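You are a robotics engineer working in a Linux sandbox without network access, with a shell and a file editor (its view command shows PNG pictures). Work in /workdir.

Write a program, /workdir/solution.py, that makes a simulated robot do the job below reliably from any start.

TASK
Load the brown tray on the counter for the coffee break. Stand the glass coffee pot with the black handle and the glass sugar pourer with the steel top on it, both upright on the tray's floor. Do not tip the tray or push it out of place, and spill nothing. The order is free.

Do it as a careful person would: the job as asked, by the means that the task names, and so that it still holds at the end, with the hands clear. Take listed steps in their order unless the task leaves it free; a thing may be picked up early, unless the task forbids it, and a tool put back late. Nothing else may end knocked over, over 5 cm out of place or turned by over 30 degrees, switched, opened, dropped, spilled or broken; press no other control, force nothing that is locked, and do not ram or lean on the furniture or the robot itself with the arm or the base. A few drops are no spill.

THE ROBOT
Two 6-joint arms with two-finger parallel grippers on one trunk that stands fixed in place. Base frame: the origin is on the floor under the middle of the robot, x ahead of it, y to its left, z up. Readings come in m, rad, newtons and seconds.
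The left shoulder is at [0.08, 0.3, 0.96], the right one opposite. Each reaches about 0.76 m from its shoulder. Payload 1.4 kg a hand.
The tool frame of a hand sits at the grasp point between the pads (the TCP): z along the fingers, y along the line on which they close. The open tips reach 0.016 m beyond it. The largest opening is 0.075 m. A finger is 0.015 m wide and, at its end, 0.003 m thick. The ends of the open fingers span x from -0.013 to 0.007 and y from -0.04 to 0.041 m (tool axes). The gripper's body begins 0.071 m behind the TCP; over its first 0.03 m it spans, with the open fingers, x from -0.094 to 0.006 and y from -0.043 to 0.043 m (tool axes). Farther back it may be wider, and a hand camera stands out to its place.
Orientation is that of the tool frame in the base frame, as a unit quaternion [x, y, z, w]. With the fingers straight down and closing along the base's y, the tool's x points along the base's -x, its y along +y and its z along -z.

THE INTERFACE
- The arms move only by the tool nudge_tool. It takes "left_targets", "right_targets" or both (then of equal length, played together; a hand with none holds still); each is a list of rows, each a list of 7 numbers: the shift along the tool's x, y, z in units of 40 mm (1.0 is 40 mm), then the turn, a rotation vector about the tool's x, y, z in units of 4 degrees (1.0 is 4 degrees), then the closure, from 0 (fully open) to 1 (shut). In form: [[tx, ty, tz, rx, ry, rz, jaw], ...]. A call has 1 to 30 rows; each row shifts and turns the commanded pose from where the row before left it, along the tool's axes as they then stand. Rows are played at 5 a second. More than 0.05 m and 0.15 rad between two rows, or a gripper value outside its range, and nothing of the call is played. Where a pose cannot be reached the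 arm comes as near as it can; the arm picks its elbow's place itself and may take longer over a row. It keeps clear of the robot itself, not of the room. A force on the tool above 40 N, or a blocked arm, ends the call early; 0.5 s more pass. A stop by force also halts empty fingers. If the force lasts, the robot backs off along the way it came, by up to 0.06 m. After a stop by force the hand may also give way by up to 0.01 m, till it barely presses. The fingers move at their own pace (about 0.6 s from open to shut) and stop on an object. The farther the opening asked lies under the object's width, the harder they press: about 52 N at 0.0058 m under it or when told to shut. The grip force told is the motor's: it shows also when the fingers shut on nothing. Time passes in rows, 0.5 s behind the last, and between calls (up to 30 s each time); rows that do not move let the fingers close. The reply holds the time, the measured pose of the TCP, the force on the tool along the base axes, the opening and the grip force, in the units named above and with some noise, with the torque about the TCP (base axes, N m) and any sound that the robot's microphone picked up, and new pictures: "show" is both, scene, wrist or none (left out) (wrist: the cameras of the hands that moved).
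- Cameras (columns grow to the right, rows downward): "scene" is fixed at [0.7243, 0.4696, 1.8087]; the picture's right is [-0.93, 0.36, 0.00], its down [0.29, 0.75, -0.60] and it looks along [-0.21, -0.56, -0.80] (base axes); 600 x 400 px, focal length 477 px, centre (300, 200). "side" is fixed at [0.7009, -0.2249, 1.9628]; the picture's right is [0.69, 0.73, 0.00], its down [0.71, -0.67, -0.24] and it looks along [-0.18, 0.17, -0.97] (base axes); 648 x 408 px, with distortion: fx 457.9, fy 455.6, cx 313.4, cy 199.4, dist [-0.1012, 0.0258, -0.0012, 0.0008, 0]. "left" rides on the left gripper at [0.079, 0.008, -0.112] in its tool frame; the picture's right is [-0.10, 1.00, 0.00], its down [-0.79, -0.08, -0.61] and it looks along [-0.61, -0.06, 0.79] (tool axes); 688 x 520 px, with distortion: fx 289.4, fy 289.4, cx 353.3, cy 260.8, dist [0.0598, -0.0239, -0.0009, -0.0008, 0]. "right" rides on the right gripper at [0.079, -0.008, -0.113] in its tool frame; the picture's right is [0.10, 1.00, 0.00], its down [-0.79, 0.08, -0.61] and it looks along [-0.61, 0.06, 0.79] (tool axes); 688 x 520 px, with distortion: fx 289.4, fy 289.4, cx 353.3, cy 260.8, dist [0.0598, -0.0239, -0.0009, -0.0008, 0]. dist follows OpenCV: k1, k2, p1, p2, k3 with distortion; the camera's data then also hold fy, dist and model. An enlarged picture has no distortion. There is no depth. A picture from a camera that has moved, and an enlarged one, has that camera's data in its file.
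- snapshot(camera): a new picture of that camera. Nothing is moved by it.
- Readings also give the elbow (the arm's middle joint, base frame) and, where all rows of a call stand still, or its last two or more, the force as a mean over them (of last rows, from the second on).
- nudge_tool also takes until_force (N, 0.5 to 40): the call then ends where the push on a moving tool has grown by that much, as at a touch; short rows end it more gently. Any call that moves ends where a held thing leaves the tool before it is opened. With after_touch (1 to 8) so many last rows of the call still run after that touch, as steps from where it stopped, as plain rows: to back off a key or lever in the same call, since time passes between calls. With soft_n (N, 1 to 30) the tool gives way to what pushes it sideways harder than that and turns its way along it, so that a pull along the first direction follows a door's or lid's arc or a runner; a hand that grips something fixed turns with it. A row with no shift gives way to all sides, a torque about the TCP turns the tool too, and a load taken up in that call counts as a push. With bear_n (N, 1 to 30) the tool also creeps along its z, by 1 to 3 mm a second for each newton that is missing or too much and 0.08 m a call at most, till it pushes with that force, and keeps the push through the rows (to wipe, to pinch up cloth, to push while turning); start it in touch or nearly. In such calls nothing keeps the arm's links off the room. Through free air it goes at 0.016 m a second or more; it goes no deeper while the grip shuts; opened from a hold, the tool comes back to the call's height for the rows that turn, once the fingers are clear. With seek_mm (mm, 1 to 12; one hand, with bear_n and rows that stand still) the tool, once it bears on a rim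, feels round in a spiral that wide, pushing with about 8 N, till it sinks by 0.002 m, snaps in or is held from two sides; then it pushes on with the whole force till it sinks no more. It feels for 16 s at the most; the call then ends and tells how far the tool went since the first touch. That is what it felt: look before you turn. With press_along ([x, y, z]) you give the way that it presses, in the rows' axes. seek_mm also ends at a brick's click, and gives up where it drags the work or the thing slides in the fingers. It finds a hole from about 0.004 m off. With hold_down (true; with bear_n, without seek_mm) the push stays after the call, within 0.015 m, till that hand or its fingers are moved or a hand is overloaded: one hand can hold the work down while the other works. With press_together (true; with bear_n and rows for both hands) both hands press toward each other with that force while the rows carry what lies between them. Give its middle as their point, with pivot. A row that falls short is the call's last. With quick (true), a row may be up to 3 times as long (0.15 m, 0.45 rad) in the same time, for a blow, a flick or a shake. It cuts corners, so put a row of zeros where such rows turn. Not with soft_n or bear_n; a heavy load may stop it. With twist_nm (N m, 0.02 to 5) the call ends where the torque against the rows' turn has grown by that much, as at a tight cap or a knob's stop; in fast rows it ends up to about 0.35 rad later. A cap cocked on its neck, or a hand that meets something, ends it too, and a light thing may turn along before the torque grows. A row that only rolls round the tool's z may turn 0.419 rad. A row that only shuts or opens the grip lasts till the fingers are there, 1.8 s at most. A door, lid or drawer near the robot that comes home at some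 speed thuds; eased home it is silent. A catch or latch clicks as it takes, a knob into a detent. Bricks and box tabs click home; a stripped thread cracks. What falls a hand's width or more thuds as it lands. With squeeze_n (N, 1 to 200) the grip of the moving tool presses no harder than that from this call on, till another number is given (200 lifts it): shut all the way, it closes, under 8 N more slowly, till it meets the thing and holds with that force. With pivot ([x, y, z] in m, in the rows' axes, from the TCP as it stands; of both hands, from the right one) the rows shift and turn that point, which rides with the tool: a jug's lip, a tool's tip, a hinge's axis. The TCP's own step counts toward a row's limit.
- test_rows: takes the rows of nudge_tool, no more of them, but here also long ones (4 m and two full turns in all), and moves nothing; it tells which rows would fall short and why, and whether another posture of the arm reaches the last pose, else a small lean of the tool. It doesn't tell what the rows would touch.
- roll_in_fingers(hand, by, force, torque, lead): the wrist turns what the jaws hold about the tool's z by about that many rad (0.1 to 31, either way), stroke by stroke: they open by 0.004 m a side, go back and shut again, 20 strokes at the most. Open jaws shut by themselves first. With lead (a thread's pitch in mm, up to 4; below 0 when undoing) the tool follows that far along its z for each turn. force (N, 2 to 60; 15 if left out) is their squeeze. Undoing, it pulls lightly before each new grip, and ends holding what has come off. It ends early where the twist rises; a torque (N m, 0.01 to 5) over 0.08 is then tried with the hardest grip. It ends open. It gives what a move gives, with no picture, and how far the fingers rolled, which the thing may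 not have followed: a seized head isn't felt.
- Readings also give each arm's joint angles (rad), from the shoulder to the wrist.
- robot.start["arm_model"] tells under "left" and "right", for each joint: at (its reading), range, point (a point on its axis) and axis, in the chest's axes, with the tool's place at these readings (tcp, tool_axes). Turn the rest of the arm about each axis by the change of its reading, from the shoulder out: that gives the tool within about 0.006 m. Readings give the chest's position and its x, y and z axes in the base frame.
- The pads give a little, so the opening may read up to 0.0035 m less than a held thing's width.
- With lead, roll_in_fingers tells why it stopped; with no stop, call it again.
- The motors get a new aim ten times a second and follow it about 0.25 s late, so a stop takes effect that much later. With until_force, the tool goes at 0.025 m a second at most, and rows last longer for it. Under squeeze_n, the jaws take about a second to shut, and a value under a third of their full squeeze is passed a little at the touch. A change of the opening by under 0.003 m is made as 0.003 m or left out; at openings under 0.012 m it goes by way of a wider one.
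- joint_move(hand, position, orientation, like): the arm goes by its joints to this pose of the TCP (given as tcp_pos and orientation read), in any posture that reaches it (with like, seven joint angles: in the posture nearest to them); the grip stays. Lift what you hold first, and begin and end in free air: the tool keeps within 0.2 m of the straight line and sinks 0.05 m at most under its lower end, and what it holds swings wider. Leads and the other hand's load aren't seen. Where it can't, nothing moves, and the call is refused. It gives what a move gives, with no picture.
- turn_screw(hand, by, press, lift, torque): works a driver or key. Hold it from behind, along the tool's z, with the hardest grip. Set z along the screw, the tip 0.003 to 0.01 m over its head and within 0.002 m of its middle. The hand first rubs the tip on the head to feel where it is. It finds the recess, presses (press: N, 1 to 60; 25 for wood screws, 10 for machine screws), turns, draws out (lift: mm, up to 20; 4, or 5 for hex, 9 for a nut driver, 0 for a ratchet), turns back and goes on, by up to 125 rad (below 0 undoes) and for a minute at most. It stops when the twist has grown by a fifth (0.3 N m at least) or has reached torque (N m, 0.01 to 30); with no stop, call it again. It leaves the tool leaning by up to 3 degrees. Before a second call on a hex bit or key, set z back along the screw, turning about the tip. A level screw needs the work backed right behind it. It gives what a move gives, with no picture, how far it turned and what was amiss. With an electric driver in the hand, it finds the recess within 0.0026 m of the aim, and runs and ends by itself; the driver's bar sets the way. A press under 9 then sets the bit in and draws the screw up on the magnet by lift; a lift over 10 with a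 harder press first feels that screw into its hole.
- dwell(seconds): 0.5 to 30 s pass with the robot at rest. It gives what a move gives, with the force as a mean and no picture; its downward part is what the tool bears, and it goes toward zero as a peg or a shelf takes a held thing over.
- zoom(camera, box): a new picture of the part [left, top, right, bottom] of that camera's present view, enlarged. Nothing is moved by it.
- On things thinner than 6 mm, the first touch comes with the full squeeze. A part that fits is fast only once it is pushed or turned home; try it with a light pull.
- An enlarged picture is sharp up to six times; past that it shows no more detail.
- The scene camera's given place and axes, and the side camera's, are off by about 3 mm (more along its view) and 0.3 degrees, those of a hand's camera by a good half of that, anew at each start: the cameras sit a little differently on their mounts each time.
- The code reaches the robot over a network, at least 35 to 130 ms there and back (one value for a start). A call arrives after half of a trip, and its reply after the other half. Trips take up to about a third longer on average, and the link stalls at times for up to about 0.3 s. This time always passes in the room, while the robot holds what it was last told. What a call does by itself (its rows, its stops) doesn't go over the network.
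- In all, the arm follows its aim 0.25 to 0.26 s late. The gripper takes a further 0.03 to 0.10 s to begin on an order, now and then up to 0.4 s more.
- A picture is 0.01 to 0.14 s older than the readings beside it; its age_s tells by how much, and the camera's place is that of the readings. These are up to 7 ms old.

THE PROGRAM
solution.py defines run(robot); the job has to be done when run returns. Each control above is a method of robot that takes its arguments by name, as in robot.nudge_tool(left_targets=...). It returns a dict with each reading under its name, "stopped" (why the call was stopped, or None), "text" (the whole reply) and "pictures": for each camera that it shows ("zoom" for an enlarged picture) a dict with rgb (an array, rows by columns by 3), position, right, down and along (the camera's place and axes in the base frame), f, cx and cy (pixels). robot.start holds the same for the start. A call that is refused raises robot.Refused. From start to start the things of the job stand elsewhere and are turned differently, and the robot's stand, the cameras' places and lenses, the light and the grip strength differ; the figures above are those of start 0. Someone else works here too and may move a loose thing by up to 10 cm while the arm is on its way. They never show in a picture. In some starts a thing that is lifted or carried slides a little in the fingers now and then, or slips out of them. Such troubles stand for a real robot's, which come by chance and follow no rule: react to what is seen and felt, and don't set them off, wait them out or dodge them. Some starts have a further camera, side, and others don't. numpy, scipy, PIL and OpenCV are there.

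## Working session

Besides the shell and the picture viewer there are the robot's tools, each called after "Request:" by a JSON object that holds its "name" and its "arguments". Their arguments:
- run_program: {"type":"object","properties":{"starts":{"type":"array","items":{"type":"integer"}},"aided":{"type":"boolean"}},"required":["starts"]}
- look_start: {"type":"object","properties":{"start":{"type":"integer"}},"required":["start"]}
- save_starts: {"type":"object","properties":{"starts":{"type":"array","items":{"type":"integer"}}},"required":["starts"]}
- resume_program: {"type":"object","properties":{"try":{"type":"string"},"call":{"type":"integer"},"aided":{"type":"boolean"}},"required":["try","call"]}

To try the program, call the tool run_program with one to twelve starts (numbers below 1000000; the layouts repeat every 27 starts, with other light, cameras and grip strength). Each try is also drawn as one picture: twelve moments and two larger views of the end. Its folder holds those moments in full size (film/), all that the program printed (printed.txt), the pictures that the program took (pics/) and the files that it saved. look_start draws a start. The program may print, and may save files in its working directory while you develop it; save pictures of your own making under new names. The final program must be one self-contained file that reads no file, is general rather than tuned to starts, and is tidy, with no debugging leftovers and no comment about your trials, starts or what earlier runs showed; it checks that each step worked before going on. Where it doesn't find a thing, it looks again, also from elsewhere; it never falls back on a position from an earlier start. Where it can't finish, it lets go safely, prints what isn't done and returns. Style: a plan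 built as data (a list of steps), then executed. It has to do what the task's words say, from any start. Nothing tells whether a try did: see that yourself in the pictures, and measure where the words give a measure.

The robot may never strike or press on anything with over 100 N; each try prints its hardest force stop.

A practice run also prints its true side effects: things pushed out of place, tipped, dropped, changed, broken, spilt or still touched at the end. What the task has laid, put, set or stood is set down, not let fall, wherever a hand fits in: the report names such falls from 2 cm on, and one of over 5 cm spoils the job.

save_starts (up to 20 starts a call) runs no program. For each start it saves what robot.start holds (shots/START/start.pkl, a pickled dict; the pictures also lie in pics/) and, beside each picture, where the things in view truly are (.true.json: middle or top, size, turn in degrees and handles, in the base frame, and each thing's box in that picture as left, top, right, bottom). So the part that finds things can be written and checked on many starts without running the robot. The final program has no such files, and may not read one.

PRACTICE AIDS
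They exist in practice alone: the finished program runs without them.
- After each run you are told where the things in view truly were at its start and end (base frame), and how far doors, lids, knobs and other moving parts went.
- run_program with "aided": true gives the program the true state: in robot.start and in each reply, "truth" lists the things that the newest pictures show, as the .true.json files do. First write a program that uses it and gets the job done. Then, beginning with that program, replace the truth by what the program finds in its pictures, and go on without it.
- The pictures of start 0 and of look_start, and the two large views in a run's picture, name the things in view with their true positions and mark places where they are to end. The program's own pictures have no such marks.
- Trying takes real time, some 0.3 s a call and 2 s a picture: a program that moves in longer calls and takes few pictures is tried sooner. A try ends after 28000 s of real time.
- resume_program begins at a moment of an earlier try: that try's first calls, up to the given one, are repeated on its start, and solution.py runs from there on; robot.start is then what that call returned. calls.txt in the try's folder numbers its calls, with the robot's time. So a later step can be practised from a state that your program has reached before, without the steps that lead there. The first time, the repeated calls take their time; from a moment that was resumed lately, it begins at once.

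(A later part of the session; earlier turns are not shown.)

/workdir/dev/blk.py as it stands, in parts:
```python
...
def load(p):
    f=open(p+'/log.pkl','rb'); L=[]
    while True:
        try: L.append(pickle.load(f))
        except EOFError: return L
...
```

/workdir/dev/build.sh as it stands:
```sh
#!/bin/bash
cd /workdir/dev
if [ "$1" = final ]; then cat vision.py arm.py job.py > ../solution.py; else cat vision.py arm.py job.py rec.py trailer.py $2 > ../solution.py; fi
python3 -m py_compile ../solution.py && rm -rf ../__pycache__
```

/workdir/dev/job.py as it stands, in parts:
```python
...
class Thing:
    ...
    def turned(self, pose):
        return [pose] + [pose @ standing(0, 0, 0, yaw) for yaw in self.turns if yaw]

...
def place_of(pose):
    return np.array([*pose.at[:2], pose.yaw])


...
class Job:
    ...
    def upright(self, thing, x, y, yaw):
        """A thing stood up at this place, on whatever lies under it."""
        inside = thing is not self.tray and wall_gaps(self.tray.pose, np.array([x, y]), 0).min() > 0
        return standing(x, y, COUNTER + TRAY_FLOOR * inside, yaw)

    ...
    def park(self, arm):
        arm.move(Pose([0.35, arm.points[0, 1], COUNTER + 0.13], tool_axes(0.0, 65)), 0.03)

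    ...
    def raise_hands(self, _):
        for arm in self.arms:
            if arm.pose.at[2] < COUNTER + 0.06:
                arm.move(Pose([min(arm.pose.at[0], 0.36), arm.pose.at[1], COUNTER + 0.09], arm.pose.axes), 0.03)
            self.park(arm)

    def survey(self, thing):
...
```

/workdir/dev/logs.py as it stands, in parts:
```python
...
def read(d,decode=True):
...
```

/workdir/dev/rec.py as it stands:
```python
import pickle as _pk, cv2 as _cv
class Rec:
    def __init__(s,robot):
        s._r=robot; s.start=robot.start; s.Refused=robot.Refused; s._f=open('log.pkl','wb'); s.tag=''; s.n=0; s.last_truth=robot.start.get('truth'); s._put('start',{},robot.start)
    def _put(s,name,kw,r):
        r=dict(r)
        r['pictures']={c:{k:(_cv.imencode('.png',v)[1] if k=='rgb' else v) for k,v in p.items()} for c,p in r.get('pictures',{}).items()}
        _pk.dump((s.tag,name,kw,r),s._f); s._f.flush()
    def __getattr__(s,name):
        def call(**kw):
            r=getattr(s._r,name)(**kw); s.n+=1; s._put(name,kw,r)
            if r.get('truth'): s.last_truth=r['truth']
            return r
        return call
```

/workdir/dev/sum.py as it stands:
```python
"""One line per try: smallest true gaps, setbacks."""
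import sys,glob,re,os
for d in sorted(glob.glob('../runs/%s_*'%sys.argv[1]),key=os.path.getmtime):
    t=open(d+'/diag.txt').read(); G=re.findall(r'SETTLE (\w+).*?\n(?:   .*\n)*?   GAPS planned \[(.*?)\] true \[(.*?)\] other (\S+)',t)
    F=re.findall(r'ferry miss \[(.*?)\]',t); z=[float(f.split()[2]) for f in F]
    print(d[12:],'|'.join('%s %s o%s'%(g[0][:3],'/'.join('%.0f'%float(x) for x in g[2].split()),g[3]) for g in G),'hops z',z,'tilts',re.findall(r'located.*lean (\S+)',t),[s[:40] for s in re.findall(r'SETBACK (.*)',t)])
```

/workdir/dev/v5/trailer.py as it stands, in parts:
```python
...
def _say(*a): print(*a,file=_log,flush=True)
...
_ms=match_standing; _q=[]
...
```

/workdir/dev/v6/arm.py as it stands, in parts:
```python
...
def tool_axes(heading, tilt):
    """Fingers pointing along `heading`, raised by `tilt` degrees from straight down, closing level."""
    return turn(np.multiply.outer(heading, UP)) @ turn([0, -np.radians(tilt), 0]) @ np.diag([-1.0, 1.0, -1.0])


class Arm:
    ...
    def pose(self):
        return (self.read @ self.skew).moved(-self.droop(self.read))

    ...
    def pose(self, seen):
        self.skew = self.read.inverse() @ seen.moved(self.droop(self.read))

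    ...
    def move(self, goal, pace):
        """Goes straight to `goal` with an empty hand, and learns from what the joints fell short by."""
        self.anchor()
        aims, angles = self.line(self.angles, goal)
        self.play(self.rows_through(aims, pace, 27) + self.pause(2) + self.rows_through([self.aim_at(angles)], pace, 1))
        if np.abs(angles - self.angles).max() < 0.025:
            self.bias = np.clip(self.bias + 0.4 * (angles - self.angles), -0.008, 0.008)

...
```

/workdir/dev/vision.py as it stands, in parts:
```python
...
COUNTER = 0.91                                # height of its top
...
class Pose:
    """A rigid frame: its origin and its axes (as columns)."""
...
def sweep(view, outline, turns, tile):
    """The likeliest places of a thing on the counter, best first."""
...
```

Request:
{"name": "run_program", "arguments": {"starts": [10,65,68,4,7,19,21,25,0,1,15,16], "aided": true}}

```text
start 10: the program ran to its end; ended at 137 s after 68 calls; force stops 0; side effects: none; picture: runs/036_start10/film.png
truly, at the start (base frame, m): glass carafe middle [0.602, 0.19, 0.982], turned 180.0 degrees; fruit tray middle [0.611, -0.092, 0.925], turned 4.0 degrees; sugar pourer middle [0.567, -0.274, 0.977], turned -53.0 degrees; dishwasher cancel key middle [0.474, -0.036, 0.826], slid to -0.0 (shut 0.0, open 0.002)
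truly, at the end (base frame, m): glass carafe middle [0.614, -0.065, 0.986], turned 167.0 degrees; fruit tray middle [0.611, -0.092, 0.925], turned 4.0 degrees; sugar pourer middle [0.556, -0.139, 0.981], turned -35.0 degrees; dishwasher start key middle [0.474, -0.106, 0.826], slid to -0.0 (shut 0.0, open 0.002); dishwasher cancel key middle [0.474, -0.036, 0.826], slid to -0.0 (shut 0.0, open 0.002)
truly, parts that move: dishwasher cancel key slides from 0 (shut) to 2 (open) mm: -0 at the start, -0 to -0 on the way, -0 at the end; dishwasher start key slides from 0 (shut) to 2 (open) mm: -0 at the start, -0 to -0 on the way, -0 at the end; carafe brewer lid turns from 0 (shut) to 75 (open) degrees: -0 at the start, -0 to -0 on the way, -0 at the end; carafe brewer twelve oz key slides from 0 (shut) to 2 (open) mm: -0 at the start, -0 to -0 on the way, -0 at the end; carafe brewer sixteen oz key slides from 0 (shut) to 2 (open) mm: -0 at the start, -0 to -0 on the way, -0 at the end; carafe brewer twenty-two oz key slides from 0 (shut) to 2 (open) mm: -0 at the start, -0 to -0 on the way, -0 at the end; pod brewer lid turns from 0 (shut) to 75 (open) degrees: -0 at the start, -0 to -0 on the way, -0 at the end; pod brewer six oz key slides from 0 (shut) to 2 (open) mm: -0 at the start, -0 to -0 on the way, -0 at the end
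Both things stand on the tray.

start 65: the program ran to its end; ended at 160 s after 79 calls; force stops 0; side effects: none; picture: runs/036_start65/film.png
truly, at the start (base frame, m): glass carafe middle [0.602, 0.19, 0.982], turned 180.0 degrees; fruit tray middle [0.633, -0.01, 0.925], turned -179.0 degrees; sugar pourer middle [0.632, -0.193, 0.977], turned -173.0 degrees; dishwasher start key middle [0.474, -0.106, 0.826], slid to -0.0 (shut 0.0, open 0.002); dishwasher cancel key middle [0.474, -0.036, 0.826], slid to -0.0 (shut 0.0, open 0.002)
truly, at the end (base frame, m): glass carafe middle [0.642, 0.024, 0.986], turned 159.0 degrees; fruit tray middle [0.633, -0.01, 0.925], turned -179.0 degrees; sugar pourer middle [0.578, -0.056, 0.981], turned -150.0 degrees; dishwasher start key middle [0.474, -0.106, 0.826], slid to -0.0 (shut 0.0, open 0.002); dishwasher cancel key middle [0.474, -0.036, 0.826], slid to -0.0 (shut 0.0, open 0.002)
truly, parts that move: dishwasher start key slides from 0 (shut) to 2 (open) mm: -0 at the start, -0 to -0 on the way, -0 at the end; dishwasher cancel key slides from 0 (shut) to 2 (open) mm: -0 at the start, -0 to -0 on the way, -0 at the end; carafe brewer lid turns from 0 (shut) to 75 (open) degrees: -0 at the start, -0 to -0 on the way, -0 at the end; pod brewer lid turns from 0 (shut) to 75 (open) degrees: -0 at the start, -0 to -0 on the way, -0 at the end; pod carousel rack turns from 0 (shut) to 360 (open) degrees: -0 at the start, -0 to -0 on the way, -0 at the end
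approach: the sugar pourer has moved
Both things stand on the tray.

start 68: the program ran to its end; ended at 195 s after 103 calls; force stops 0; side effects: none; picture: runs/036_start68/film.png
truly, at the start (base frame, m): glass carafe middle [0.602, 0.24, 0.982], turned 180.0 degrees; fruit tray middle [0.603, 0.021, 0.925], turned 94.0 degrees; sugar pourer middle [0.584, -0.167, 0.977], turned -85.0 degrees; dishwasher start key middle [0.474, -0.056, 0.826], slid to -0.0 (shut 0.0, open 0.002); dishwasher cancel key middle [0.474, 0.014, 0.826], slid to -0.0 (shut 0.0, open 0.002)
truly, at the end (base frame, m): glass carafe middle [0.602, 0.06, 0.986], turned 159.0 degrees; fruit tray middle [0.603, 0.021, 0.925], turned 94.0 degrees; sugar pourer middle [0.563, -0.037, 0.981], turned -69.0 degrees; dishwasher start key middle [0.474, -0.056, 0.826], slid to -0.0 (shut 0.0, open 0.002); dishwasher cancel key middle [0.474, 0.014, 0.826], slid to -0.0 (shut 0.0, open 0.002)
truly, parts that move: dishwasher start key slides from 0 (shut) to 2 (open) mm: -0 at the start, -0 to -0 on the way, -0 at the end; dishwasher cancel key slides from 0 (shut) to 2 (open) mm: -0 at the start, -0 to -0 on the way, -0 at the end; carafe brewer lid turns from 0 (shut) to 75 (open) degrees: -0 at the start, -0 to -0 on the way, -0 at the end; carafe brewer twelve oz key slides from 0 (shut) to 2 (open) mm: -0 at the start, -0 to -0 on the way, -0 at the end; carafe brewer sixteen oz key slides from 0 (shut) to 2 (open) mm: -0 at the start, -0 to -0 on the way, -0 at the end; carafe brewer twenty-two oz key slides from 0 (shut) to 2 (open) mm: -0 at the start, -0 to -0 on the way, -0 at the end; pod brewer lid turns from 0 (shut) to 75 (open) degrees: -0 at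 the start, -0 to -0 on the way, -0 at the end; pod brewer six oz key slides from 0 (shut) to 2 (open) mm: -0 at the start, -0 to -0 on the way, -0 at the end
approach: the coffee pot has moved
put_in: stopped in row 9 (left hand): the held thing left the tool; the commanded pose is now the measured one
Both things stand on the tray.

start 4: the program ran to its end; ended at 143 s after 68 calls; force stops 0; side effects: none; picture: runs/036_start4/film.png
truly, at the start (base frame, m): glass carafe middle [0.602, 0.14, 0.982], turned 180.0 degrees; fruit tray middle [0.649, -0.212, 0.925], turned 0.0 degrees; sugar pourer middle [0.666, -0.397, 0.977], turned -177.0 degrees; dishwasher start key middle [0.474, -0.156, 0.826], slid to -0.0 (shut 0.0, open 0.002); dishwasher cancel key middle [0.474, -0.086, 0.826], slid to -0.0 (shut 0.0, open 0.002)
truly, at the end (base frame, m): glass carafe middle [0.59, -0.17, 0.986], turned 153.0 degrees; fruit tray middle [0.649, -0.212, 0.925], turned 0.0 degrees; sugar pourer middle [0.704, -0.271, 0.981], turned -125.0 degrees; dishwasher start key middle [0.474, -0.156, 0.826], slid to -0.0 (shut 0.0, open 0.002); dishwasher cancel key middle [0.474, -0.086, 0.826], slid to -0.0 (shut 0.0, open 0.002)
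truly, parts that move: dishwasher start key slides from 0 (shut) to 2 (open) mm: -0 at the start, -0 to -0 on the way, -0 at the end; dishwasher cancel key slides from 0 (shut) to 2 (open) mm: -0 at the start, -0 to -0 on the way, -0 at the end; carafe brewer lid turns from 0 (shut) to 75 (open) degrees: -0 at the start, -0 to -0 on the way, -0 at the end; carafe brewer twelve oz key slides from 0 (shut) to 2 (open) mm: -0 at the start, -0 to -0 on the way, -0 at the end; carafe brewer sixteen oz key slides from 0 (shut) to 2 (open) mm: -0 at the start, -0 to -0 on the way, -0 at the end; carafe brewer twenty-two oz key slides from 0 (shut) to 2 (open) mm: -0 at the start, -0 to -0 on the way, -0 at the end; pod brewer lid turns from 0 (shut) to 75 (open) degrees: -0 at the start, -0 to -0 on the way, -0 at the end; pod brewer six oz key slides from 0 (shut) to 2 (open) mm: -0 at the start, -0 to -0 on the way, -0 at the end
Both things stand on the tray.

start 7: the program ran to its end; ended at 171 s after 88 calls; force stops 0; side effects: none; picture: runs/036_start7/film.png
truly, at the start (base frame, m): glass carafe middle [0.602, 0.24, 0.982], turned 180.0 degrees; fruit tray middle [0.624, 0.041, 0.925], turned 176.0 degrees; sugar pourer middle [0.584, -0.148, 0.977], turned -95.0 degrees; dishwasher start key middle [0.474, -0.056, 0.826], slid to -0.0 (shut 0.0, open 0.002); dishwasher cancel key middle [0.474, 0.014, 0.826], slid to -0.0 (shut 0.0, open 0.002); spoon middle [0.726, -0.518, 0.751], turned -80.0 degrees
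truly, at the end (base frame, m): glass carafe middle [0.635, 0.075, 0.986], turned 156.0 degrees; fruit tray middle [0.624, 0.041, 0.925], turned 176.0 degrees; sugar pourer middle [0.569, 0.001, 0.981], turned -76.0 degrees; dishwasher start key middle [0.474, -0.056, 0.826], slid to -0.0 (shut 0.0, open 0.002); dishwasher cancel key middle [0.474, 0.014, 0.826], slid to -0.0 (shut 0.0, open 0.002)
truly, parts that move: dishwasher start key slides from 0 (shut) to 2 (open) mm: -0 at the start, -0 to -0 on the way, -0 at the end; dishwasher cancel key slides from 0 (shut) to 2 (open) mm: -0 at the start, -0 to -0 on the way, -0 at the end; carafe brewer lid turns from 0 (shut) to 75 (open) degrees: -0 at the start, -0 to -0 on the way, -0 at the end; carafe brewer twelve oz key slides from 0 (shut) to 2 (open) mm: -0 at the start, -0 to -0 on the way, -0 at the end; carafe brewer sixteen oz key slides from 0 (shut) to 2 (open) mm: -0 at the start, -0 to -0 on the way, -0 at the end; carafe brewer twenty-two oz key slides from 0 (shut) to 2 (open) mm: -0 at the start, -0 to -0 on the way, -0 at the end; pod brewer lid turns from 0 (shut) to 75 (open) degrees: -0 at the start, -0 to -0 on the way, -0 at the end; pod brewer six oz key slides from 0 (shut) to 2 (open) mm: -0 at the start, -0 to -0 on the way, -0 at the end
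put_in: stopped in row 9 (right hand): the held thing left the tool; the commanded pose is now the measured one
Both things stand on the tray.

start 19: the program ran to its end; ended at 177 s after 88 calls; force stops 0; side effects: none; picture: runs/036_start19/film.png
truly, at the start (base frame, m): glass carafe middle [0.602, 0.24, 0.982], turned 180.0 degrees; fruit tray middle [0.633, -0.004, 0.925], turned -67.0 degrees; sugar pourer middle [0.607, -0.203, 0.977], turned 168.0 degrees; dishwasher start key middle [0.474, -0.056, 0.826], slid to -0.0 (shut 0.0, open 0.002); dishwasher cancel key middle [0.474, 0.014, 0.826], slid to -0.0 (shut 0.0, open 0.002); spoon middle [0.726, -0.518, 0.751], turned -80.0 degrees
truly, at the end (base frame, m): glass carafe middle [0.622, 0.039, 0.986], turned 174.0 degrees; fruit tray middle [0.633, -0.004, 0.925], turned -67.0 degrees; sugar pourer middle [0.617, -0.076, 0.981], turned -168.0 degrees; dishwasher start key middle [0.474, -0.056, 0.826], slid to -0.0 (shut 0.0, open 0.002); dishwasher cancel key middle [0.474, 0.014, 0.826], slid to -0.0 (shut 0.0, open 0.002)
truly, parts that move: dishwasher start key slides from 0 (shut) to 2 (open) mm: -0 at the start, -0 to -0 on the way, -0 at the end; dishwasher cancel key slides from 0 (shut) to 2 (open) mm: -0 at the start, -0 to -0 on the way, -0 at the end; carafe brewer lid turns from 0 (shut) to 75 (open) degrees: -0 at the start, -0 to -0 on the way, -0 at the end; carafe brewer twelve oz key slides from 0 (shut) to 2 (open) mm: -0 at the start, -0 to -0 on the way, -0 at the end; carafe brewer sixteen oz key slides from 0 (shut) to 2 (open) mm: -0 at the start, -0 to -0 on the way, -0 at the end; carafe brewer twenty-two oz key slides from 0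 (shut) to 2 (open) mm: -0 at the start, -0 to -0 on the way, -0 at the end; pod brewer lid turns from 0 (shut) to 75 (open) degrees: -0 at the start, -0 to -0 on the way, -0 at the end; pod brewer six oz key slides from 0 (shut) to 2 (open) mm: -0 at the start, -0 to -0 on the way, -0 at the end
put_in: stopped in row 8 (right hand): the held thing left the tool; the commanded pose is now the measured one
Both things stand on the tray.

start 21: the program ran to its end; ended at 157 s after 79 calls; force stops 0; side effects: none; picture: runs/036_start21/film.png
truly, at the start (base frame, m): glass carafe middle [0.602, 0.14, 0.982], turned 180.0 degrees; fruit tray middle [0.616, -0.071, 0.925], turned -172.0 degrees; sugar pourer middle [0.599, -0.361, 0.977], turned -63.0 degrees; dishwasher start key middle [0.474, -0.156, 0.826], slid to -0.0 (shut 0.0, open 0.002); dishwasher cancel key middle [0.474, -0.086, 0.826], slid to -0.0 (shut 0.0, open 0.002)
truly, at the end (base frame, m): glass carafe middle [0.62, -0.037, 0.986], turned 167.0 degrees; fruit tray middle [0.616, -0.071, 0.925], turned -172.0 degrees; sugar pourer middle [0.569, -0.12, 0.981], turned -34.0 degrees; dishwasher start key middle [0.474, -0.156, 0.826], slid to -0.0 (shut 0.0, open 0.002); dishwasher cancel key middle [0.474, -0.086, 0.826], slid to -0.0 (shut 0.0, open 0.002)
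truly, parts that move: dishwasher start key slides from 0 (shut) to 2 (open) mm: -0 at the start, -0 to -0 on the way, -0 at the end; dishwasher cancel key slides from 0 (shut) to 2 (open) mm: -0 at the start, -0 to -0 on the way, -0 at the end; carafe brewer lid turns from 0 (shut) to 75 (open) degrees: -0 at the start, -0 to -0 on the way, -0 at the end; carafe brewer twelve oz key slides from 0 (shut) to 2 (open) mm: -0 at the start, -0 to -0 on the way, -0 at the end; carafe brewer sixteen oz key slides from 0 (shut) to 2 (open) mm: -0 at the start, -0 to -0 on the way, -0 at the end; carafe brewer twenty-two oz key slides from 0 (shut) to 2 (open) mm: -0 at the start, -0 to -0 on the way, -0 at the end; pod brewer lid turns from 0 (shut) to 75 (open) degrees: -0 at the start, -0 to -0 on the way, -0 at the end; pod brewer six oz key slides from 0 (shut) to 2 (open) mm: -0 at the start, -0 to -0 on the way, -0 at the end
approach: the sugar pourer has moved
Both things stand on the tray.

start 25: the program ran to its end; ended at 137 s after 68 calls; force stops 0; side effects: none; picture: runs/036_start25/film.png
truly, at the start (base frame, m): glass carafe middle [0.602, 0.14, 0.982], turned 180.0 degrees; fruit tray middle [0.643, -0.07, 0.925], turned -76.0 degrees; sugar pourer middle [0.729, -0.294, 0.977], turned -7.0 degrees; dishwasher start key middle [0.474, -0.156, 0.826], slid to -0.0 (shut 0.0, open 0.002); dishwasher cancel key middle [0.474, -0.086, 0.826], slid to -0.0 (shut 0.0, open 0.002)
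truly, at the end (base frame, m): glass carafe middle [0.632, -0.028, 0.986], turned 169.0 degrees; fruit tray middle [0.643, -0.07, 0.925], turned -76.0 degrees; sugar pourer middle [0.617, -0.135, 0.981], turned 20.0 degrees; dishwasher start key middle [0.474, -0.156, 0.826], slid to -0.0 (shut 0.0, open 0.002); dishwasher cancel key middle [0.474, -0.086, 0.826], slid to -0.0 (shut 0.0, open 0.002)
truly, parts that move: dishwasher start key slides from 0 (shut) to 2 (open) mm: -0 at the start, -0 to -0 on the way, -0 at the end; dishwasher cancel key slides from 0 (shut) to 2 (open) mm: -0 at the start, -0 to -0 on the way, -0 at the end; carafe brewer lid turns from 0 (shut) to 75 (open) degrees: -0 at the start, -0 to -0 on the way, -0 at the end; carafe brewer twelve oz key slides from 0 (shut) to 2 (open) mm: -0 at the start, -0 to -0 on the way, -0 at the end; carafe brewer sixteen oz key slides from 0 (shut) to 2 (open) mm: -0 at the start, -0 to -0 on the way, -0 at the end; carafe brewer twenty-two oz key slides from 0 (shut) to 2 (open) mm: -0 at the start, -0 to -0 on the way, -0 at the end; pod brewer lid turns from 0 (shut) to 75 (open) degrees: -0 at the start, -0 to -0 on the way, -0 at the end; pod brewer six oz key slides from 0 (shut) to 2 (open) mm: -0 at the start, -0 to -0 on the way, -0 at the end
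Both things stand on the tray.

start 0: the program ran to its end; ended at 356 s after 216 calls; force stops 0; side effects: carafe tipped; carafe was dropped, not set down; picture: runs/036_start0/film.png
truly, at the start (base frame, m): glass carafe middle [0.652, 0.14, 0.982], turned 180.0 degrees; fruit tray middle [0.683, -0.11, 0.925], turned 106.0 degrees; sugar pourer middle [0.647, -0.36, 0.977], turned 160.0 degrees; dishwasher cancel key middle [0.524, -0.086, 0.826], slid to -0.0 (shut 0.0, open 0.002)
truly, at the end (base frame, m): glass carafe middle [0.43, 0.38, 0.046], turned 51.0 degrees; fruit tray middle [0.683, -0.112, 0.925], turned 106.0 degrees; sugar pourer middle [0.647, -0.36, 0.977], turned 160.0 degrees; dishwasher start key middle [0.524, -0.156, 0.826], slid to -0.0 (shut 0.0, open 0.002); dishwasher cancel key middle [0.524, -0.086, 0.826], slid to -0.0 (shut 0.0, open 0.002)
truly, parts that move: dishwasher cancel key slides from 0 (shut) to 2 (open) mm: -0 at the start, -0 to -0 on the way, -0 at the end; dishwasher start key slides from 0 (shut) to 2 (open) mm: -0 at the start, -0 to -0 on the way, -0 at the end; carafe brewer lid turns from 0 (shut) to 75 (open) degrees: -0 at the start, -0 to -0 on the way, -0 at the end; carafe brewer twelve oz key slides from 0 (shut) to 2 (open) mm: -0 at the start, -0 to -0 on the way, -0 at the end; carafe brewer sixteen oz key slides from 0 (shut) to 2 (open) mm: -0 at the start, -0 to -0 on the way, -0 at the end; carafe brewer twenty-two oz key slides from 0 (shut) to 2 (open) mm: -0 at the start, -0 to -0 on the way, -0 at the end; pod brewer lid turns from 0 (shut) to 75 (open) degrees: -0 at the start, -0 to -0 on the way, -0 at the end; pod brewer six oz key slides from 0 (shut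) to 2 (open) mm: -0 at the start, -0 to -0 on the way, -0 at the end
put_in: stopped in row 16 (left hand): the held thing left the tool; the commanded pose is now the measured one
approach: the hand does not see the coffee pot where it was
survey: the coffee pot is not to be seen
survey: the coffee pot is not to be seen
survey: the coffee pot is not to be seen
Not on the tray: coffee pot, sugar pourer

start 1: the program ran to its end; ended at 177 s after 88 calls; force stops 0; side effects: none; picture: runs/036_start1/film.png
truly, at the start (base frame, m): glass carafe middle [0.602, 0.19, 0.982], turned 180.0 degrees; fruit tray middle [0.622, -0.036, 0.925], turned -20.0 degrees; sugar pourer middle [0.717, -0.29, 0.977], turned -114.0 degrees; dishwasher start key middle [0.474, -0.106, 0.826], slid to -0.0 (shut 0.0, open 0.002); dishwasher cancel key middle [0.474, -0.036, 0.826], slid to -0.0 (shut 0.0, open 0.002)
truly, at the end (base frame, m): glass carafe middle [0.643, -0.008, 0.986], turned 143.0 degrees; fruit tray middle [0.622, -0.036, 0.925], turned -20.0 degrees; sugar pourer middle [0.554, -0.063, 0.981], turned -89.0 degrees; dishwasher start key middle [0.474, -0.106, 0.826], slid to -0.0 (shut 0.0, open 0.002); dishwasher cancel key middle [0.474, -0.036, 0.826], slid to -0.0 (shut 0.0, open 0.002)
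truly, parts that move: dishwasher start key slides from 0 (shut) to 2 (open) mm: -0 at the start, -0 to -0 on the way, -0 at the end; dishwasher cancel key slides from 0 (shut) to 2 (open) mm: -0 at the start, -0 to -0 on the way, -0 at the end; carafe brewer lid turns from 0 (shut) to 75 (open) degrees: -0 at the start, -0 to -0 on the way, -0 at the end; carafe brewer twelve oz key slides from 0 (shut) to 2 (open) mm: -0 at the start, -0 to -0 on the way, -0 at the end; carafe brewer sixteen oz key slides from 0 (shut) to 2 (open) mm: -0 at the start, -0 to -0 on the way, -0 at the end; carafe brewer twenty-two oz key slides from 0 (shut) to 2 (open) mm: -0 at the start, -0 to -0 on the way, -0 at the end; pod brewer lid turns from 0 (shut) to 75 (open) degrees: -0 at the start, -0 to -0 on the way, -0 at the end; pod brewer six oz key slides from 0 (shut) to 2 (open) mm: -0 at the start, -0 to -0 on the way, -0 at the end
approach: the sugar pourer has moved
Both things stand on the tray.

start 15: the program ran to its end; ended at 157 s after 81 calls; force stops 0; side effects: none; picture: runs/036_start15/film.png
truly, at the start (base frame, m): glass carafe middle [0.652, 0.19, 0.982], turned 180.0 degrees; fruit tray middle [0.67, -0.069, 0.925], turned 93.0 degrees; sugar pourer middle [0.615, -0.258, 0.977], turned 104.0 degrees; dishwasher start key middle [0.524, -0.106, 0.826], slid to -0.0 (shut 0.0, open 0.002); dishwasher cancel key middle [0.524, -0.036, 0.826], slid to -0.0 (shut 0.0, open 0.002)
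truly, at the end (base frame, m): glass carafe middle [0.67, -0.03, 0.986], turned 156.0 degrees; fruit tray middle [0.67, -0.069, 0.925], turned 93.0 degrees; sugar pourer middle [0.627, -0.127, 0.981], turned 114.0 degrees; dishwasher start key middle [0.524, -0.106, 0.826], slid to -0.0 (shut 0.0, open 0.002); dishwasher cancel key middle [0.524, -0.036, 0.826], slid to -0.0 (shut 0.0, open 0.002)
truly, parts that move: dishwasher start key slides from 0 (shut) to 2 (open) mm: -0 at the start, -0 to -0 on the way, -0 at the end; dishwasher cancel key slides from 0 (shut) to 2 (open) mm: -0 at the start, -0 to -0 on the way, -0 at the end; carafe brewer lid turns from 0 (shut) to 75 (open) degrees: -0 at the start, -0 to -0 on the way, -0 at the end; carafe brewer sixteen oz key slides from 0 (shut) to 2 (open) mm: -0 at the start, -0 to -0 on the way, -0 at the end; carafe brewer twenty-two oz key slides from 0 (shut) to 2 (open) mm: -0 at the start, -0 to -0 on the way, -0 at the end; carafe brewer twelve oz key slides from 0 (shut) to 2 (open) mm: -0 at the start, -0 to -0 on the way, -0 at the end; pod brewer lid turns from 0 (shut) to 75 (open) degrees: -0 at the start, -0 to -0 on the way, -0 at the end; pod brewer six oz key slides from 0 (shut) to 2 (open) mm: -0 at the start, -0 to -0 on the way, -0 at the end
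approach: the coffee pot has moved
Both things stand on the tray.

start 16: the program ran to its end; ended at 164 s after 82 calls; force stops 0; side effects: none; picture: runs/036_start16/film.png
truly, at the start (base frame, m): glass carafe middle [0.602, 0.19, 0.982], turned 180.0 degrees; fruit tray middle [0.637, -0.015, 0.925], turned 179.0 degrees; sugar pourer middle [0.572, -0.378, 0.977], turned 9.0 degrees; dishwasher start key middle [0.474, -0.106, 0.826], slid to -0.0 (shut 0.0, open 0.002); dishwasher cancel key middle [0.474, -0.036, 0.826], slid to -0.0 (shut 0.0, open 0.002)
truly, at the end (base frame, m): glass carafe middle [0.646, 0.016, 0.986], turned 160.0 degrees; fruit tray middle [0.637, -0.015, 0.925], turned 179.0 degrees; sugar pourer middle [0.581, -0.057, 0.981], turned 40.0 degrees; dishwasher start key middle [0.474, -0.106, 0.826], slid to -0.0 (shut 0.0, open 0.002); dishwasher cancel key middle [0.474, -0.036, 0.826], slid to -0.0 (shut 0.0, open 0.002)
truly, parts that move: dishwasher start key slides from 0 (shut) to 2 (open) mm: -0 at the start, -0 to -0 on the way, -0 at the end; dishwasher cancel key slides from 0 (shut) to 2 (open) mm: -0 at the start, -0 to -0 on the way, -0 at the end; carafe brewer lid turns from 0 (shut) to 75 (open) degrees: -0 at the start, -0 to -0 on the way, -0 at the end; carafe brewer twelve oz key slides from 0 (shut) to 2 (open) mm: -0 at the start, -0 to -0 on the way, -0 at the end; carafe brewer sixteen oz key slides from 0 (shut) to 2 (open) mm: -0 at the start, -0 to -0 on the way, -0 at the end; carafe brewer twenty-two oz key slides from 0 (shut) to 2 (open) mm: -0 at the start, -0 to -0 on the way, -0 at the end; pod brewer lid turns from 0 (shut) to 75 (open) degrees: -0 at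 the start, -0 to -0 on the way, -0 at the end; pod brewer six oz key slides from 0 (shut) to 2 (open) mm: -0 at the start, -0 to -0 on the way, -0 at the end
approach: the sugar pourer has moved
Both things stand on the tray.
```

```bash
cd /workdir/dev; head -70 ../runs/036_start0/diag.txt | cut -c1-170; python3 sum.py 036
```

```text
   move miss [ 0.5 -0.5  1.8 -0.  -0.1 -0. ] #2
   move miss [ 1.1 -0.3 -0.4  0.2 -0.1 -0. ] #3
   move miss [ 1.2  0.2  0.8 -0.1 -0.3  0. ] #5
   move miss [ 0.6  0.4  1.4  0.  -0.   0. ] #6
SURVEY  #6
   sight tray [0.92] err [-1.7 -1.7  0. ] yaw 0.3 lean 0.3/0 foot 0.910
   sight coffee pot [0.81] err [-3.9 -0.6 -0.5] yaw -0.2 lean 0.4/0 foot 0.910
   sight sugar pourer [0.63] err [-1.2 -2.5  0.5] yaw 0.0 lean 0.1/0 foot 0.910
CHOOSE coffee pot #12
   grip (0.065, 0.107, 72) spot [689.4 -73.4] 167
APPROACH coffee pot #12
   move miss [-1.2 -0.7 -0.3  0.2  0.   0.1] #13
   sight coffee pot [0.81] err [-3.9 -0.5 -0.5] yaw -0.2 lean 0.3/0 foot 0.910
   home [0.71] skew [ 1.8  2.8 -7.4  2.8  1.3  1.1]
   move miss [-0.4  2.  -1.  -0.2  0.3 -0. ] #16
   sight coffee pot [0.81] err [-3.9 -0.5 -0.5] yaw -0.2 lean 0.3/0 foot 0.910
   home [0.68] skew [ 1.9  1.4 -7.7  2.4  1.5  0.8]
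   move miss [ 1.5  0.6  0.6 -0.1 -0.1  0.1] #19
   home [0.65] skew [ 2.1  0.1 -7.8  2.4  1.6  0.9]
   move miss [ 1.1  1.5  1.2  0.2 -0.1 -0.2] #21
   home [0.61] skew [ 2.2 -0.5 -7.8  2.3  1.7  0.8]
   move miss [ 1.5  0.2  0.6  0.2 -0.   0.1] #23
   home [0.59] skew [ 4.6 -0.7 -6.4  2.3  2.2  1. ]
GRASP coffee pot #24
   hold L0.55 L0.55 d [0. 0. 0. 0. 0.] w 0.0157 err [-4.1 -0.9 -0.2] yaw -0.3 lean 0.3/0 foot 0.910
BRING_NEAR coffee pot #26
   sight tray [0.84] err [-1.7 -1.7 -0. ] yaw 0.3 lean 0.3/0 foot 0.910
   sight sugar pourer [0.6] err [-1.2 -2.6  0.5] yaw 0.0 lean 0.1/0 foot 0.910
PUT_IN coffee pot #28
  SETBACK stopped in row 16 (left hand): the held thing left the tool; the commanded pose is now the measured one [] err [ 347.2 -103.1  872.8] yaw 22.7 lean 0.3/82 foot 
LET_GO coffee pot #29
   move miss [-0.6 -0.2  2.1 -0.5 -0.1  0. ] #32
   move miss [-0.4  0.3 -0.2  0.1  0.1  0.1] #33
SURVEY  #33
   sight tray [0.92] err [-1.2 -2.   0. ] yaw 0.3 lean 0.3/0 foot 0.910
   sight coffee pot [0.05] err [ 285.1 -359.5  939.5] yaw -60.0 lean 0.1/92 foot -0.051
   sight coffee pot [0.14] err [ 274.7 -328.6  964.7] yaw -87.8 lean 27.8/92 foot -0.051
   sight coffee pot [0.11] err [ 279.7 -399.7  955.8] yaw -27.5 lean 19.1/92 foot -0.051
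   sight coffee pot [0.2] err [ 312.6 -354.7  955.8] yaw 8.9 lean 19.3/92 foot -0.051
   sight coffee pot [0.1] err [ 231.5 -355.1  935.5] yaw 14.4 lean 0.1/92 foot -0.051
   sight coffee pot [0.12] err [ 184.2 -436.9  960.7] yaw 41.2 lean 30.0/92 foot -0.051
   sight coffee pot [0.19] err [ 233.  -380.   959.6] yaw 3.3 lean 22.9/92 foot -0.051
   sight coffee pot [0.18] err [ 215.7 -386.7  959.6] yaw -34.2 lean 26.8/92 foot -0.051
   sight coffee pot [0.24] err [ 316.8 -787.4  935.5] yaw 14.9 lean 0.9/92 foot -0.051
   sight coffee pot [0.13] err [ 342.  -756.6  960.7] yaw 21.4 lean 27.1/92 foot -0.051
   sight coffee pot [0.09] err [ 237.1 -276.6  935.5] yaw -51.2 lean 0.1/92 foot -0.051
   sight coffee pot [0.18] err [ 214.2 -290.9  960.7] yaw 2.6 lean 27.0/92 foot -0.051
   move miss [-1.7  0.1  0.2  0.   0.5  0.2] #48
   sight coffee pot [0.3, 0.49, 0.3, 0.1] err [ 398.  -524.6  935.5] yaw 49.3 lean 0.2/92 foot -0.051
   sight coffee pot [0.22] err [ 369.5 -595.4  960.7] yaw 26.9 lean 30.4/92 foot -0.051
   sight coffee pot [0.16] err [ 411.  -576.1  961.8] yaw -72.1 lean 27.1/92 foot -0.051
   sight coffee pot [0.17] err [ 408.3 -555.9  961.8] yaw -26.3 lean 27.0/92 foot -0.051
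   sight coffee pot [0.09] err [ 229.4 -358.5  935.5] yaw -50.9 lean 0.2/92 foot -0.051
   sight coffee pot [0.12] err [ 186.2 -420.7  960.7] yaw 42.3 lean 28.6/92 foot -0.051
   sight coffee pot [0.16] err [ 212.4 -312.4  959.6] yaw 56.7 lean 25.9/92 foot -0.051
   sight coffee pot [0.18] err [ 215.7 -386.7  959.6] yaw -34.2 lean 26.8/92 foot -0.051
   sight coffee pot [0.24] err [ 316.7 -787.2  935.5] yaw 15.0 lean 0.9/92 foot -0.051
   sight coffee pot [0.13] err [ 343.1 -756.3  960.7] yaw 20.5 lean 26.6/92 foot -0.051
   sight coffee pot [0.11] err [ 268.2 -264.7  935.5] yaw -89.4 lean 0.3/92 foot -0.051
   sight coffee pot [0.2] err [ 221.2 -292.4  960.7] yaw 40.1 lean 27.7/92 foot -0.051
   move miss [-0.7 -0.3  0.8  0.2 -0.7 -0.2] #63
   sight sugar pourer [0.62] err [-1.2 -2.6  0.5] yaw 0.0 lean 0.1/0 foot 0.910
CHOOSE coffee pot #64
   grip (0.065, 0.11, 79) spot [657.4 -82. ] 111
APPROACH coffee pot #64
   move miss [ 302.7 -381.7   61.3   -0.2    4.5   71.1] #65
   move miss [ 301.  -379.1   58.4    0.     5.7   71.2] #66
   move miss [ 301.5 -378.8   57.7   -0.1    5.5   71.4] #67
   sight coffee pot [0.1] err [ 398.1 -524.6  935.5] yaw 49.2 lean 0.1/92 foot -0.051
   sight coffee pot [0.19] err [ 389.2 -588.2  960.7] yaw 40.4 lean 27.5/92 foot -0.051
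start4 cof 15/9 o126|sug 17/4 o30 hops z [-2.3, -1.6, -0.6] tilts ['0.6/1', '0.5/1', '0.3/1'] []
start10 cof 16/20 o122|sug 14/19 o18 hops z [-0.6, -4.9, -0.3] tilts ['0.1/1', '1.4/4', '0.6/0'] []
start25 cof 16/11 o176|sug 15/21 o18 hops z [1.4, -0.6, -1.6] tilts ['0.4/0', '0.3/0', '0.2/0'] []
start7 cof 11/13 o132|sug 20/19 o19 hops z [-0.4, 0.6] tilts ['0.8/0', '0.4/0'] ['stopped in row 9 (right hand): the held ']
start15 cof 23/10 o137|sug 16/17 o17 hops z [-1.5, 0.2] tilts ['0.4/1', '0.6/1'] ['the coffee pot has moved [] err [-43.9  ']
start65 cof 10/14 o117|sug 17/17 o22 hops z [0.4, -0.1, 0.2] tilts ['0.5/0', '0.3/0', '0.2/0'] ['the sugar pourer has moved [] err [51.2 ']
start21 cof 12/15 o229|sug 19/21 o17 hops z [-0.1, -0.1, -1.1] tilts ['0.5/1', '0.2/0', '0.1/0'] ['the sugar pourer has moved [] err [-52. ']
start19 cof 18/5 o151|sug 12/20 o23 hops z [0.2, 0.2] tilts ['0.6/1', '0.5/0'] ['stopped in row 8 (right hand): the held ']
start68 cof 22/10 o127|sug 17/18 o17 hops z [-4.0, -4.4] tilts ['1.7/2', '0.6/0'] ['the coffee pot has moved [] err [-88.9  ', 'stopped in row 9 (left hand): the held t']
start16 cof 11/17 o304|sug 17/20 o19 hops z [-0.0, -1.1, -0.8] tilts ['0.5/1', '0.1/0', '0.2/1'] ['the sugar pourer has moved [] err [-66.4']
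start1 cof 10/13 o176|sug 17/13 o26 hops z [-0.8, -2.9, -3.3] tilts ['0.1/1', '0.3/0', '0.4/0'] ['the sugar pourer has moved [] err [-87.8']
start0  hops z [] tilts [] ['stopped in row 16 (left hand): the held ', 'the hand does not see the coffee pot whe', 'the coffee pot is not to be seen [0.0] ', 'the coffee pot is not to be seen [0.0] ', 'the coffee pot is not to be seen [0.0] ']
```

View /workdir/runs/036_start0/film.png

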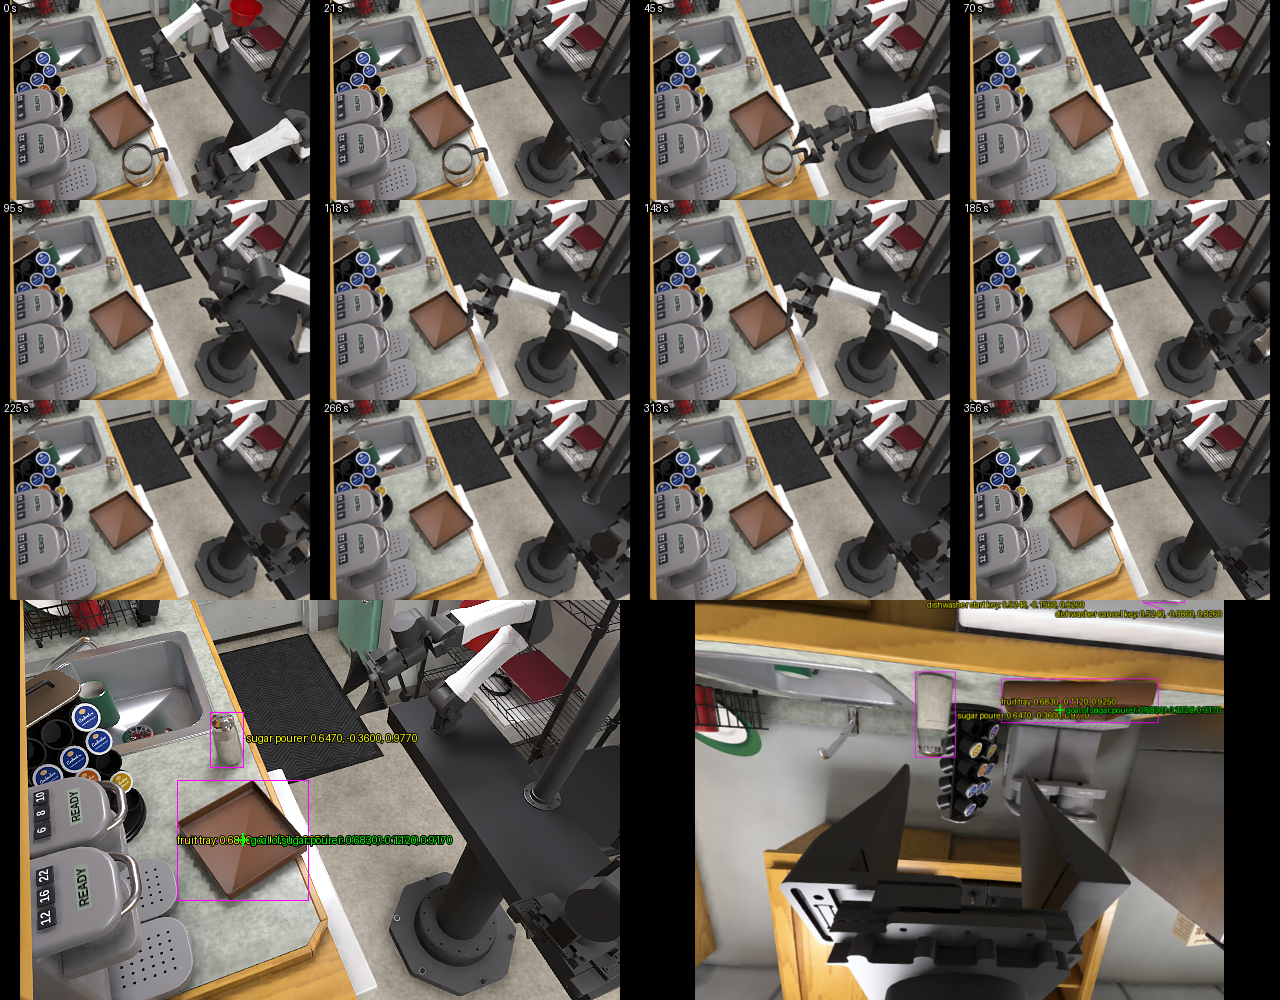

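```bash
cd /workdir/runs; for d in 029_* 031_* 033_* 034_* 035_* 036_*; do echo "$d: $(grep -o 'in row [0-9]* ([a-z]* hand): the held thing left' $d/printed.txt | sed 's/: the held thing left//' | tr '\n' ' ')"; done | grep row; ls -d 029_* 031_* 033_* | tr '\n' ' '; cd ../dev; cat logs.py; python3 - <<'E'
import pickle
f=open('/workdir/runs/036_start0/log.pkl','rb'); L=[]
try:
    while True: L.append(pickle.load(f))
except EOFError: pass
for i in (25,28,29,30):
    t,n,kw,r=L[i]; print(i,t,n,r.get('time'),r.get('left_width'),r.get('left_finger_force'),r.get('left_tcp_pos'),r.get('stopped'))
print(L[29][3]['text'][:900])
m=L[0][3]['arm_model']['left']; print(m)
E
```

```text
029_start31: in row 8 (right hand) 
029_start7: in row 9 (left hand) 
031_start64: in row 9 (left hand) 
033_start68: in row 10 (left hand) 
033_start74: in row 11 (right hand) 
034_start68: in row 13 (left hand) in row 17 (left hand) 
036_start0: in row 16 (left hand) 
036_start19: in row 8 (right hand) 
036_start68: in row 9 (left hand) 
036_start7: in row 9 (right hand) 
029_start16 029_start25 029_start31 029_start7 031_start54 031_start55 031_start56 031_start57 031_start59 031_start60 031_start62 031_start63 031_start64 031_start65 031_start66 031_start67 033_start68 033_start69 033_start71 033_start72 033_start73 033_start74 033_start76 033_start77 033_start78 import pickle, cv2
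def read(d,decode=True):
    out=[]
    with open(d+'/log.pkl','rb') as f:
        while True:
            try: e=pickle.load(f)
            except EOFError: break
            if decode:
                for p in e[3]['pictures'].values(): p['rgb']=cv2.imdecode(p['rgb'],1)
            out.append(e)
    return out
def truth(r,name):
    for o in r.get('truth',[]):
        if o['name']==name: return o
25 grasp coffee pot nudge_tool 51.0 0.0157 51.9 [0.6095, 0.1399, 1.0244] None
28 bring_near coffee pot zoom None None None None None
29 put_in coffee pot nudge_tool 58.0 0.0 38.3 [0.6253, -0.0084, 1.1181] stopped in row 16 (left hand): the held thing left the tool; the commanded pose is now the measured one
30 let_go coffee pot joint_move 58.8 0.0 38.4 [0.6256, -0.008, 1.1181] None
time: 58.0
left_tcp_pos: [0.6253, -0.0084, 1.1181]
left_orientation: [0.04, 0.763, -0.09, 0.639]
left_contact_force: [0.5, -0.2, 0.3]
left_moment: [0.0, 0.01, 0.01]
left_width: 0.0
left_finger_force: 38.3
left_joint angles: [0.588, 0.613, 0.0, 1.093, 0.047, 1.958, 0.159]
left_elbow: [0.2031, 0.2049, 1.1759]
right_tcp_pos: [0.3498, -0.3006, 1.0365]
right_orientation: [0.0, 0.843, 0.0, 0.538]
right_contact_force: [0.5, 0.5, 0.8]
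right_moment: [0.02, -0.01, -0.06]
right_width: 0.075
right_finger_force: 0.1
right_joint angles: [-0.003, -0.754, 0.0, 2.466, 0.293, 1.569, 0.0]
right_elbow: [-0.1011, -0.2988, 1.1521]
left joints allow a turn about the tool's z of: [2.094, -1.92]
chest position: [-0.0001, -0.0, 0.96]
chest axes: [[1.0, 0.0, 0.0], [0.0, 1.0, 0.0], [0.0, 0.0, 1.0]]
heard: thud
stopped in row 16 (left hand): the held thing left the tool; the commanded pose is now the measured one
{'at': [0.00454, 0.46653, 0.0, 1.62734, 1.04109, 1.57848, -0.00436], 'range': [[-2.58309, 3.01942], [-1.53589, 2.05949], [0.0, 0.0], [0.03491, 3.05433], [-1.53589, 1.53589], [0.03491, 3.10669], [-2.05949, 2.05949]], 'point': [[0.06, 0.3, -0.0409], [0.08, 0.2999, 0.0], [0.08, 0.2999, 0.0], [0.1988, 0.2993, 0.2358], [0.441, 0.2983, 0.1653], [0.4809, 0.2981, 0.0916], [0.4417, 0.2985, 0.056]], 'axis': [[0.0, 0.0, -1.0], [0.0045, 1.0, 0.0], [0.0, 0.0, 0.0], [0.0045, 1.0, 0.0], [0.0045, 1.0, 0.0], [1.0, -0.0045, 0.0066], [-0.0066, -0.0076, 1.0]], 'slides': [False, False, False, False, False, False, False], 'tcp': [0.3985, 0.2999, -0.0752], 'tool_axes': [[-0.9999, 0.0088, -0.0065], [0.0088, 0.9999, 0.0076], [0.0066, 0.0076, -1.0]]}
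```

```bash
cd /workdir/dev; cat > exp_hand.py <<'E'

def run(robot):
    robot=Rec(robot); job=Job(robot); job.raise_hands(None); job.survey(None)
    for arm in job.arms:
        arm.move(Pose([0.4, 0.55 * arm.points[0, 1], COUNTER + 0.22], tool_axes(0.0, 25)), 0.03)
        view = arm.view()
        for thing in (job.tray,*job.things):
            fits=[_ms(view, thing.outline, thing.turned(job.upright(thing, *place_of(guess))), 0.03) for guess in sweep(view, *thing.sweep)[:3]]
            _say('HAND',arm.side,thing.name,[('%.2f'%f.quality,'%.0f'%(1e3*np.linalg.norm(f.pose.at-thing.pose.at))) for f in fits])
        job.park(arm)
E
./build.sh dev exp_hand.py; python3 - <<'E'
import sys; sys.path.insert(0,'/workdir/dev')
import logs,cv2
L=logs.read('/workdir/runs/036_start0')
ims=[e[3]['pictures'][c]['rgb'] for e in L[46:110] for c in e[3]['pictures'] if c in('left','right')]
print(len(ims)); cv2.imwrite('/workdir/view/p.png',cv2.cvtColor(cv2.resize(cv2.hconcat([ims[0],ims[-1]]),None,fx=.8,fy=.8),cv2.COLOR_RGB2BGR))
E
```

```text
3
```

Request:
{"name": "run_program", "arguments": {"starts": [0,4,7,16], "aided": true}}

```text
start 0: the program ran to its end; ended at 59 s after 21 calls; force stops 0; side effects: none; picture: runs/037_start0/film.png
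truly, at the start (base frame, m): glass carafe middle [0.652, 0.14, 0.982], turned 180.0 degrees; fruit tray middle [0.683, -0.11, 0.925], turned 106.0 degrees; sugar pourer middle [0.647, -0.36, 0.977], turned 160.0 degrees; dishwasher cancel key middle [0.524, -0.086, 0.826], slid to -0.0 (shut 0.0, open 0.002)
truly, at the end (base frame, m): glass carafe middle [0.652, 0.14, 0.982], turned 180.0 degrees; fruit tray middle [0.683, -0.11, 0.925], turned 106.0 degrees; sugar pourer middle [0.647, -0.36, 0.977], turned 160.0 degrees; dishwasher start key middle [0.524, -0.156, 0.826], slid to -0.0 (shut 0.0, open 0.002); dishwasher cancel key middle [0.524, -0.086, 0.826], slid to -0.0 (shut 0.0, open 0.002)
truly, parts that move: dishwasher cancel key slides from 0 (shut) to 2 (open) mm: -0 at the start, -0 to -0 on the way, -0 at the end; dishwasher start key slides from 0 (shut) to 2 (open) mm: -0 at the start, -0 to -0 on the way, -0 at the end

start 4: the program ran to its end; ended at 59 s after 21 calls; force stops 0; side effects: none; picture: runs/037_start4/film.png
truly, at the start (base frame, m): glass carafe middle [0.602, 0.14, 0.982], turned 180.0 degrees; fruit tray middle [0.649, -0.212, 0.925], turned 0.0 degrees; sugar pourer middle [0.666, -0.397, 0.977], turned -177.0 degrees; dishwasher start key middle [0.474, -0.156, 0.826], slid to -0.0 (shut 0.0, open 0.002); dishwasher cancel key middle [0.474, -0.086, 0.826], slid to -0.0 (shut 0.0, open 0.002)
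truly, at the end (base frame, m): glass carafe middle [0.602, 0.14, 0.982], turned 180.0 degrees; fruit tray middle [0.649, -0.212, 0.925], turned 0.0 degrees; sugar pourer middle [0.666, -0.397, 0.977], turned -177.0 degrees; dishwasher start key middle [0.474, -0.156, 0.826], slid to -0.0 (shut 0.0, open 0.002); dishwasher cancel key middle [0.474, -0.086, 0.826], slid to -0.0 (shut 0.0, open 0.002)
truly, parts that move: dishwasher start key slides from 0 (shut) to 2 (open) mm: -0 at the start, -0 to -0 on the way, -0 at the end; dishwasher cancel key slides from 0 (shut) to 2 (open) mm: -0 at the start, -0 to -0 on the way, -0 at the end

start 7: the program ran to its end; ended at 56 s after 21 calls; force stops 0; side effects: none; picture: runs/037_start7/film.png
truly, at the start (base frame, m): glass carafe middle [0.602, 0.24, 0.982], turned 180.0 degrees; fruit tray middle [0.624, 0.041, 0.925], turned 176.0 degrees; sugar pourer middle [0.584, -0.148, 0.977], turned -95.0 degrees; dishwasher start key middle [0.474, -0.056, 0.826], slid to -0.0 (shut 0.0, open 0.002); dishwasher cancel key middle [0.474, 0.014, 0.826], slid to -0.0 (shut 0.0, open 0.002); spoon middle [0.726, -0.518, 0.751], turned -80.0 degrees
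truly, at the end (base frame, m): glass carafe middle [0.602, 0.24, 0.982], turned 180.0 degrees; fruit tray middle [0.624, 0.041, 0.925], turned 176.0 degrees; sugar pourer middle [0.584, -0.148, 0.977], turned -95.0 degrees; dishwasher start key middle [0.474, -0.056, 0.826], slid to -0.0 (shut 0.0, open 0.002); dishwasher cancel key middle [0.474, 0.014, 0.826], slid to -0.0 (shut 0.0, open 0.002)
truly, parts that move: dishwasher start key slides from 0 (shut) to 2 (open) mm: -0 at the start, -0 to -0 on the way, -0 at the end; dishwasher cancel key slides from 0 (shut) to 2 (open) mm: -0 at the start, -0 to -0 on the way, -0 at the end

start 16: the program ran to its end; ended at 56 s after 21 calls; force stops 0; side effects: none; picture: runs/037_start16/film.png
truly, at the start (base frame, m): glass carafe middle [0.602, 0.19, 0.982], turned 180.0 degrees; fruit tray middle [0.637, -0.015, 0.925], turned 179.0 degrees; sugar pourer middle [0.572, -0.378, 0.977], turned 9.0 degrees; dishwasher start key middle [0.474, -0.106, 0.826], slid to -0.0 (shut 0.0, open 0.002); dishwasher cancel key middle [0.474, -0.036, 0.826], slid to -0.0 (shut 0.0, open 0.002)
truly, at the end (base frame, m): glass carafe middle [0.602, 0.19, 0.982], turned 180.0 degrees; fruit tray middle [0.637, -0.015, 0.925], turned 179.0 degrees; sugar pourer middle [0.572, -0.378, 0.977], turned 9.0 degrees; dishwasher start key middle [0.474, -0.106, 0.826], slid to -0.0 (shut 0.0, open 0.002); dishwasher cancel key middle [0.474, -0.036, 0.826], slid to -0.0 (shut 0.0, open 0.002)
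truly, parts that move: dishwasher start key slides from 0 (shut) to 2 (open) mm: -0 at the start, -0 to -0 on the way, -0 at the end; dishwasher cancel key slides from 0 (shut) to 2 (open) mm: -0 at the start, -0 to -0 on the way, -0 at the end
```

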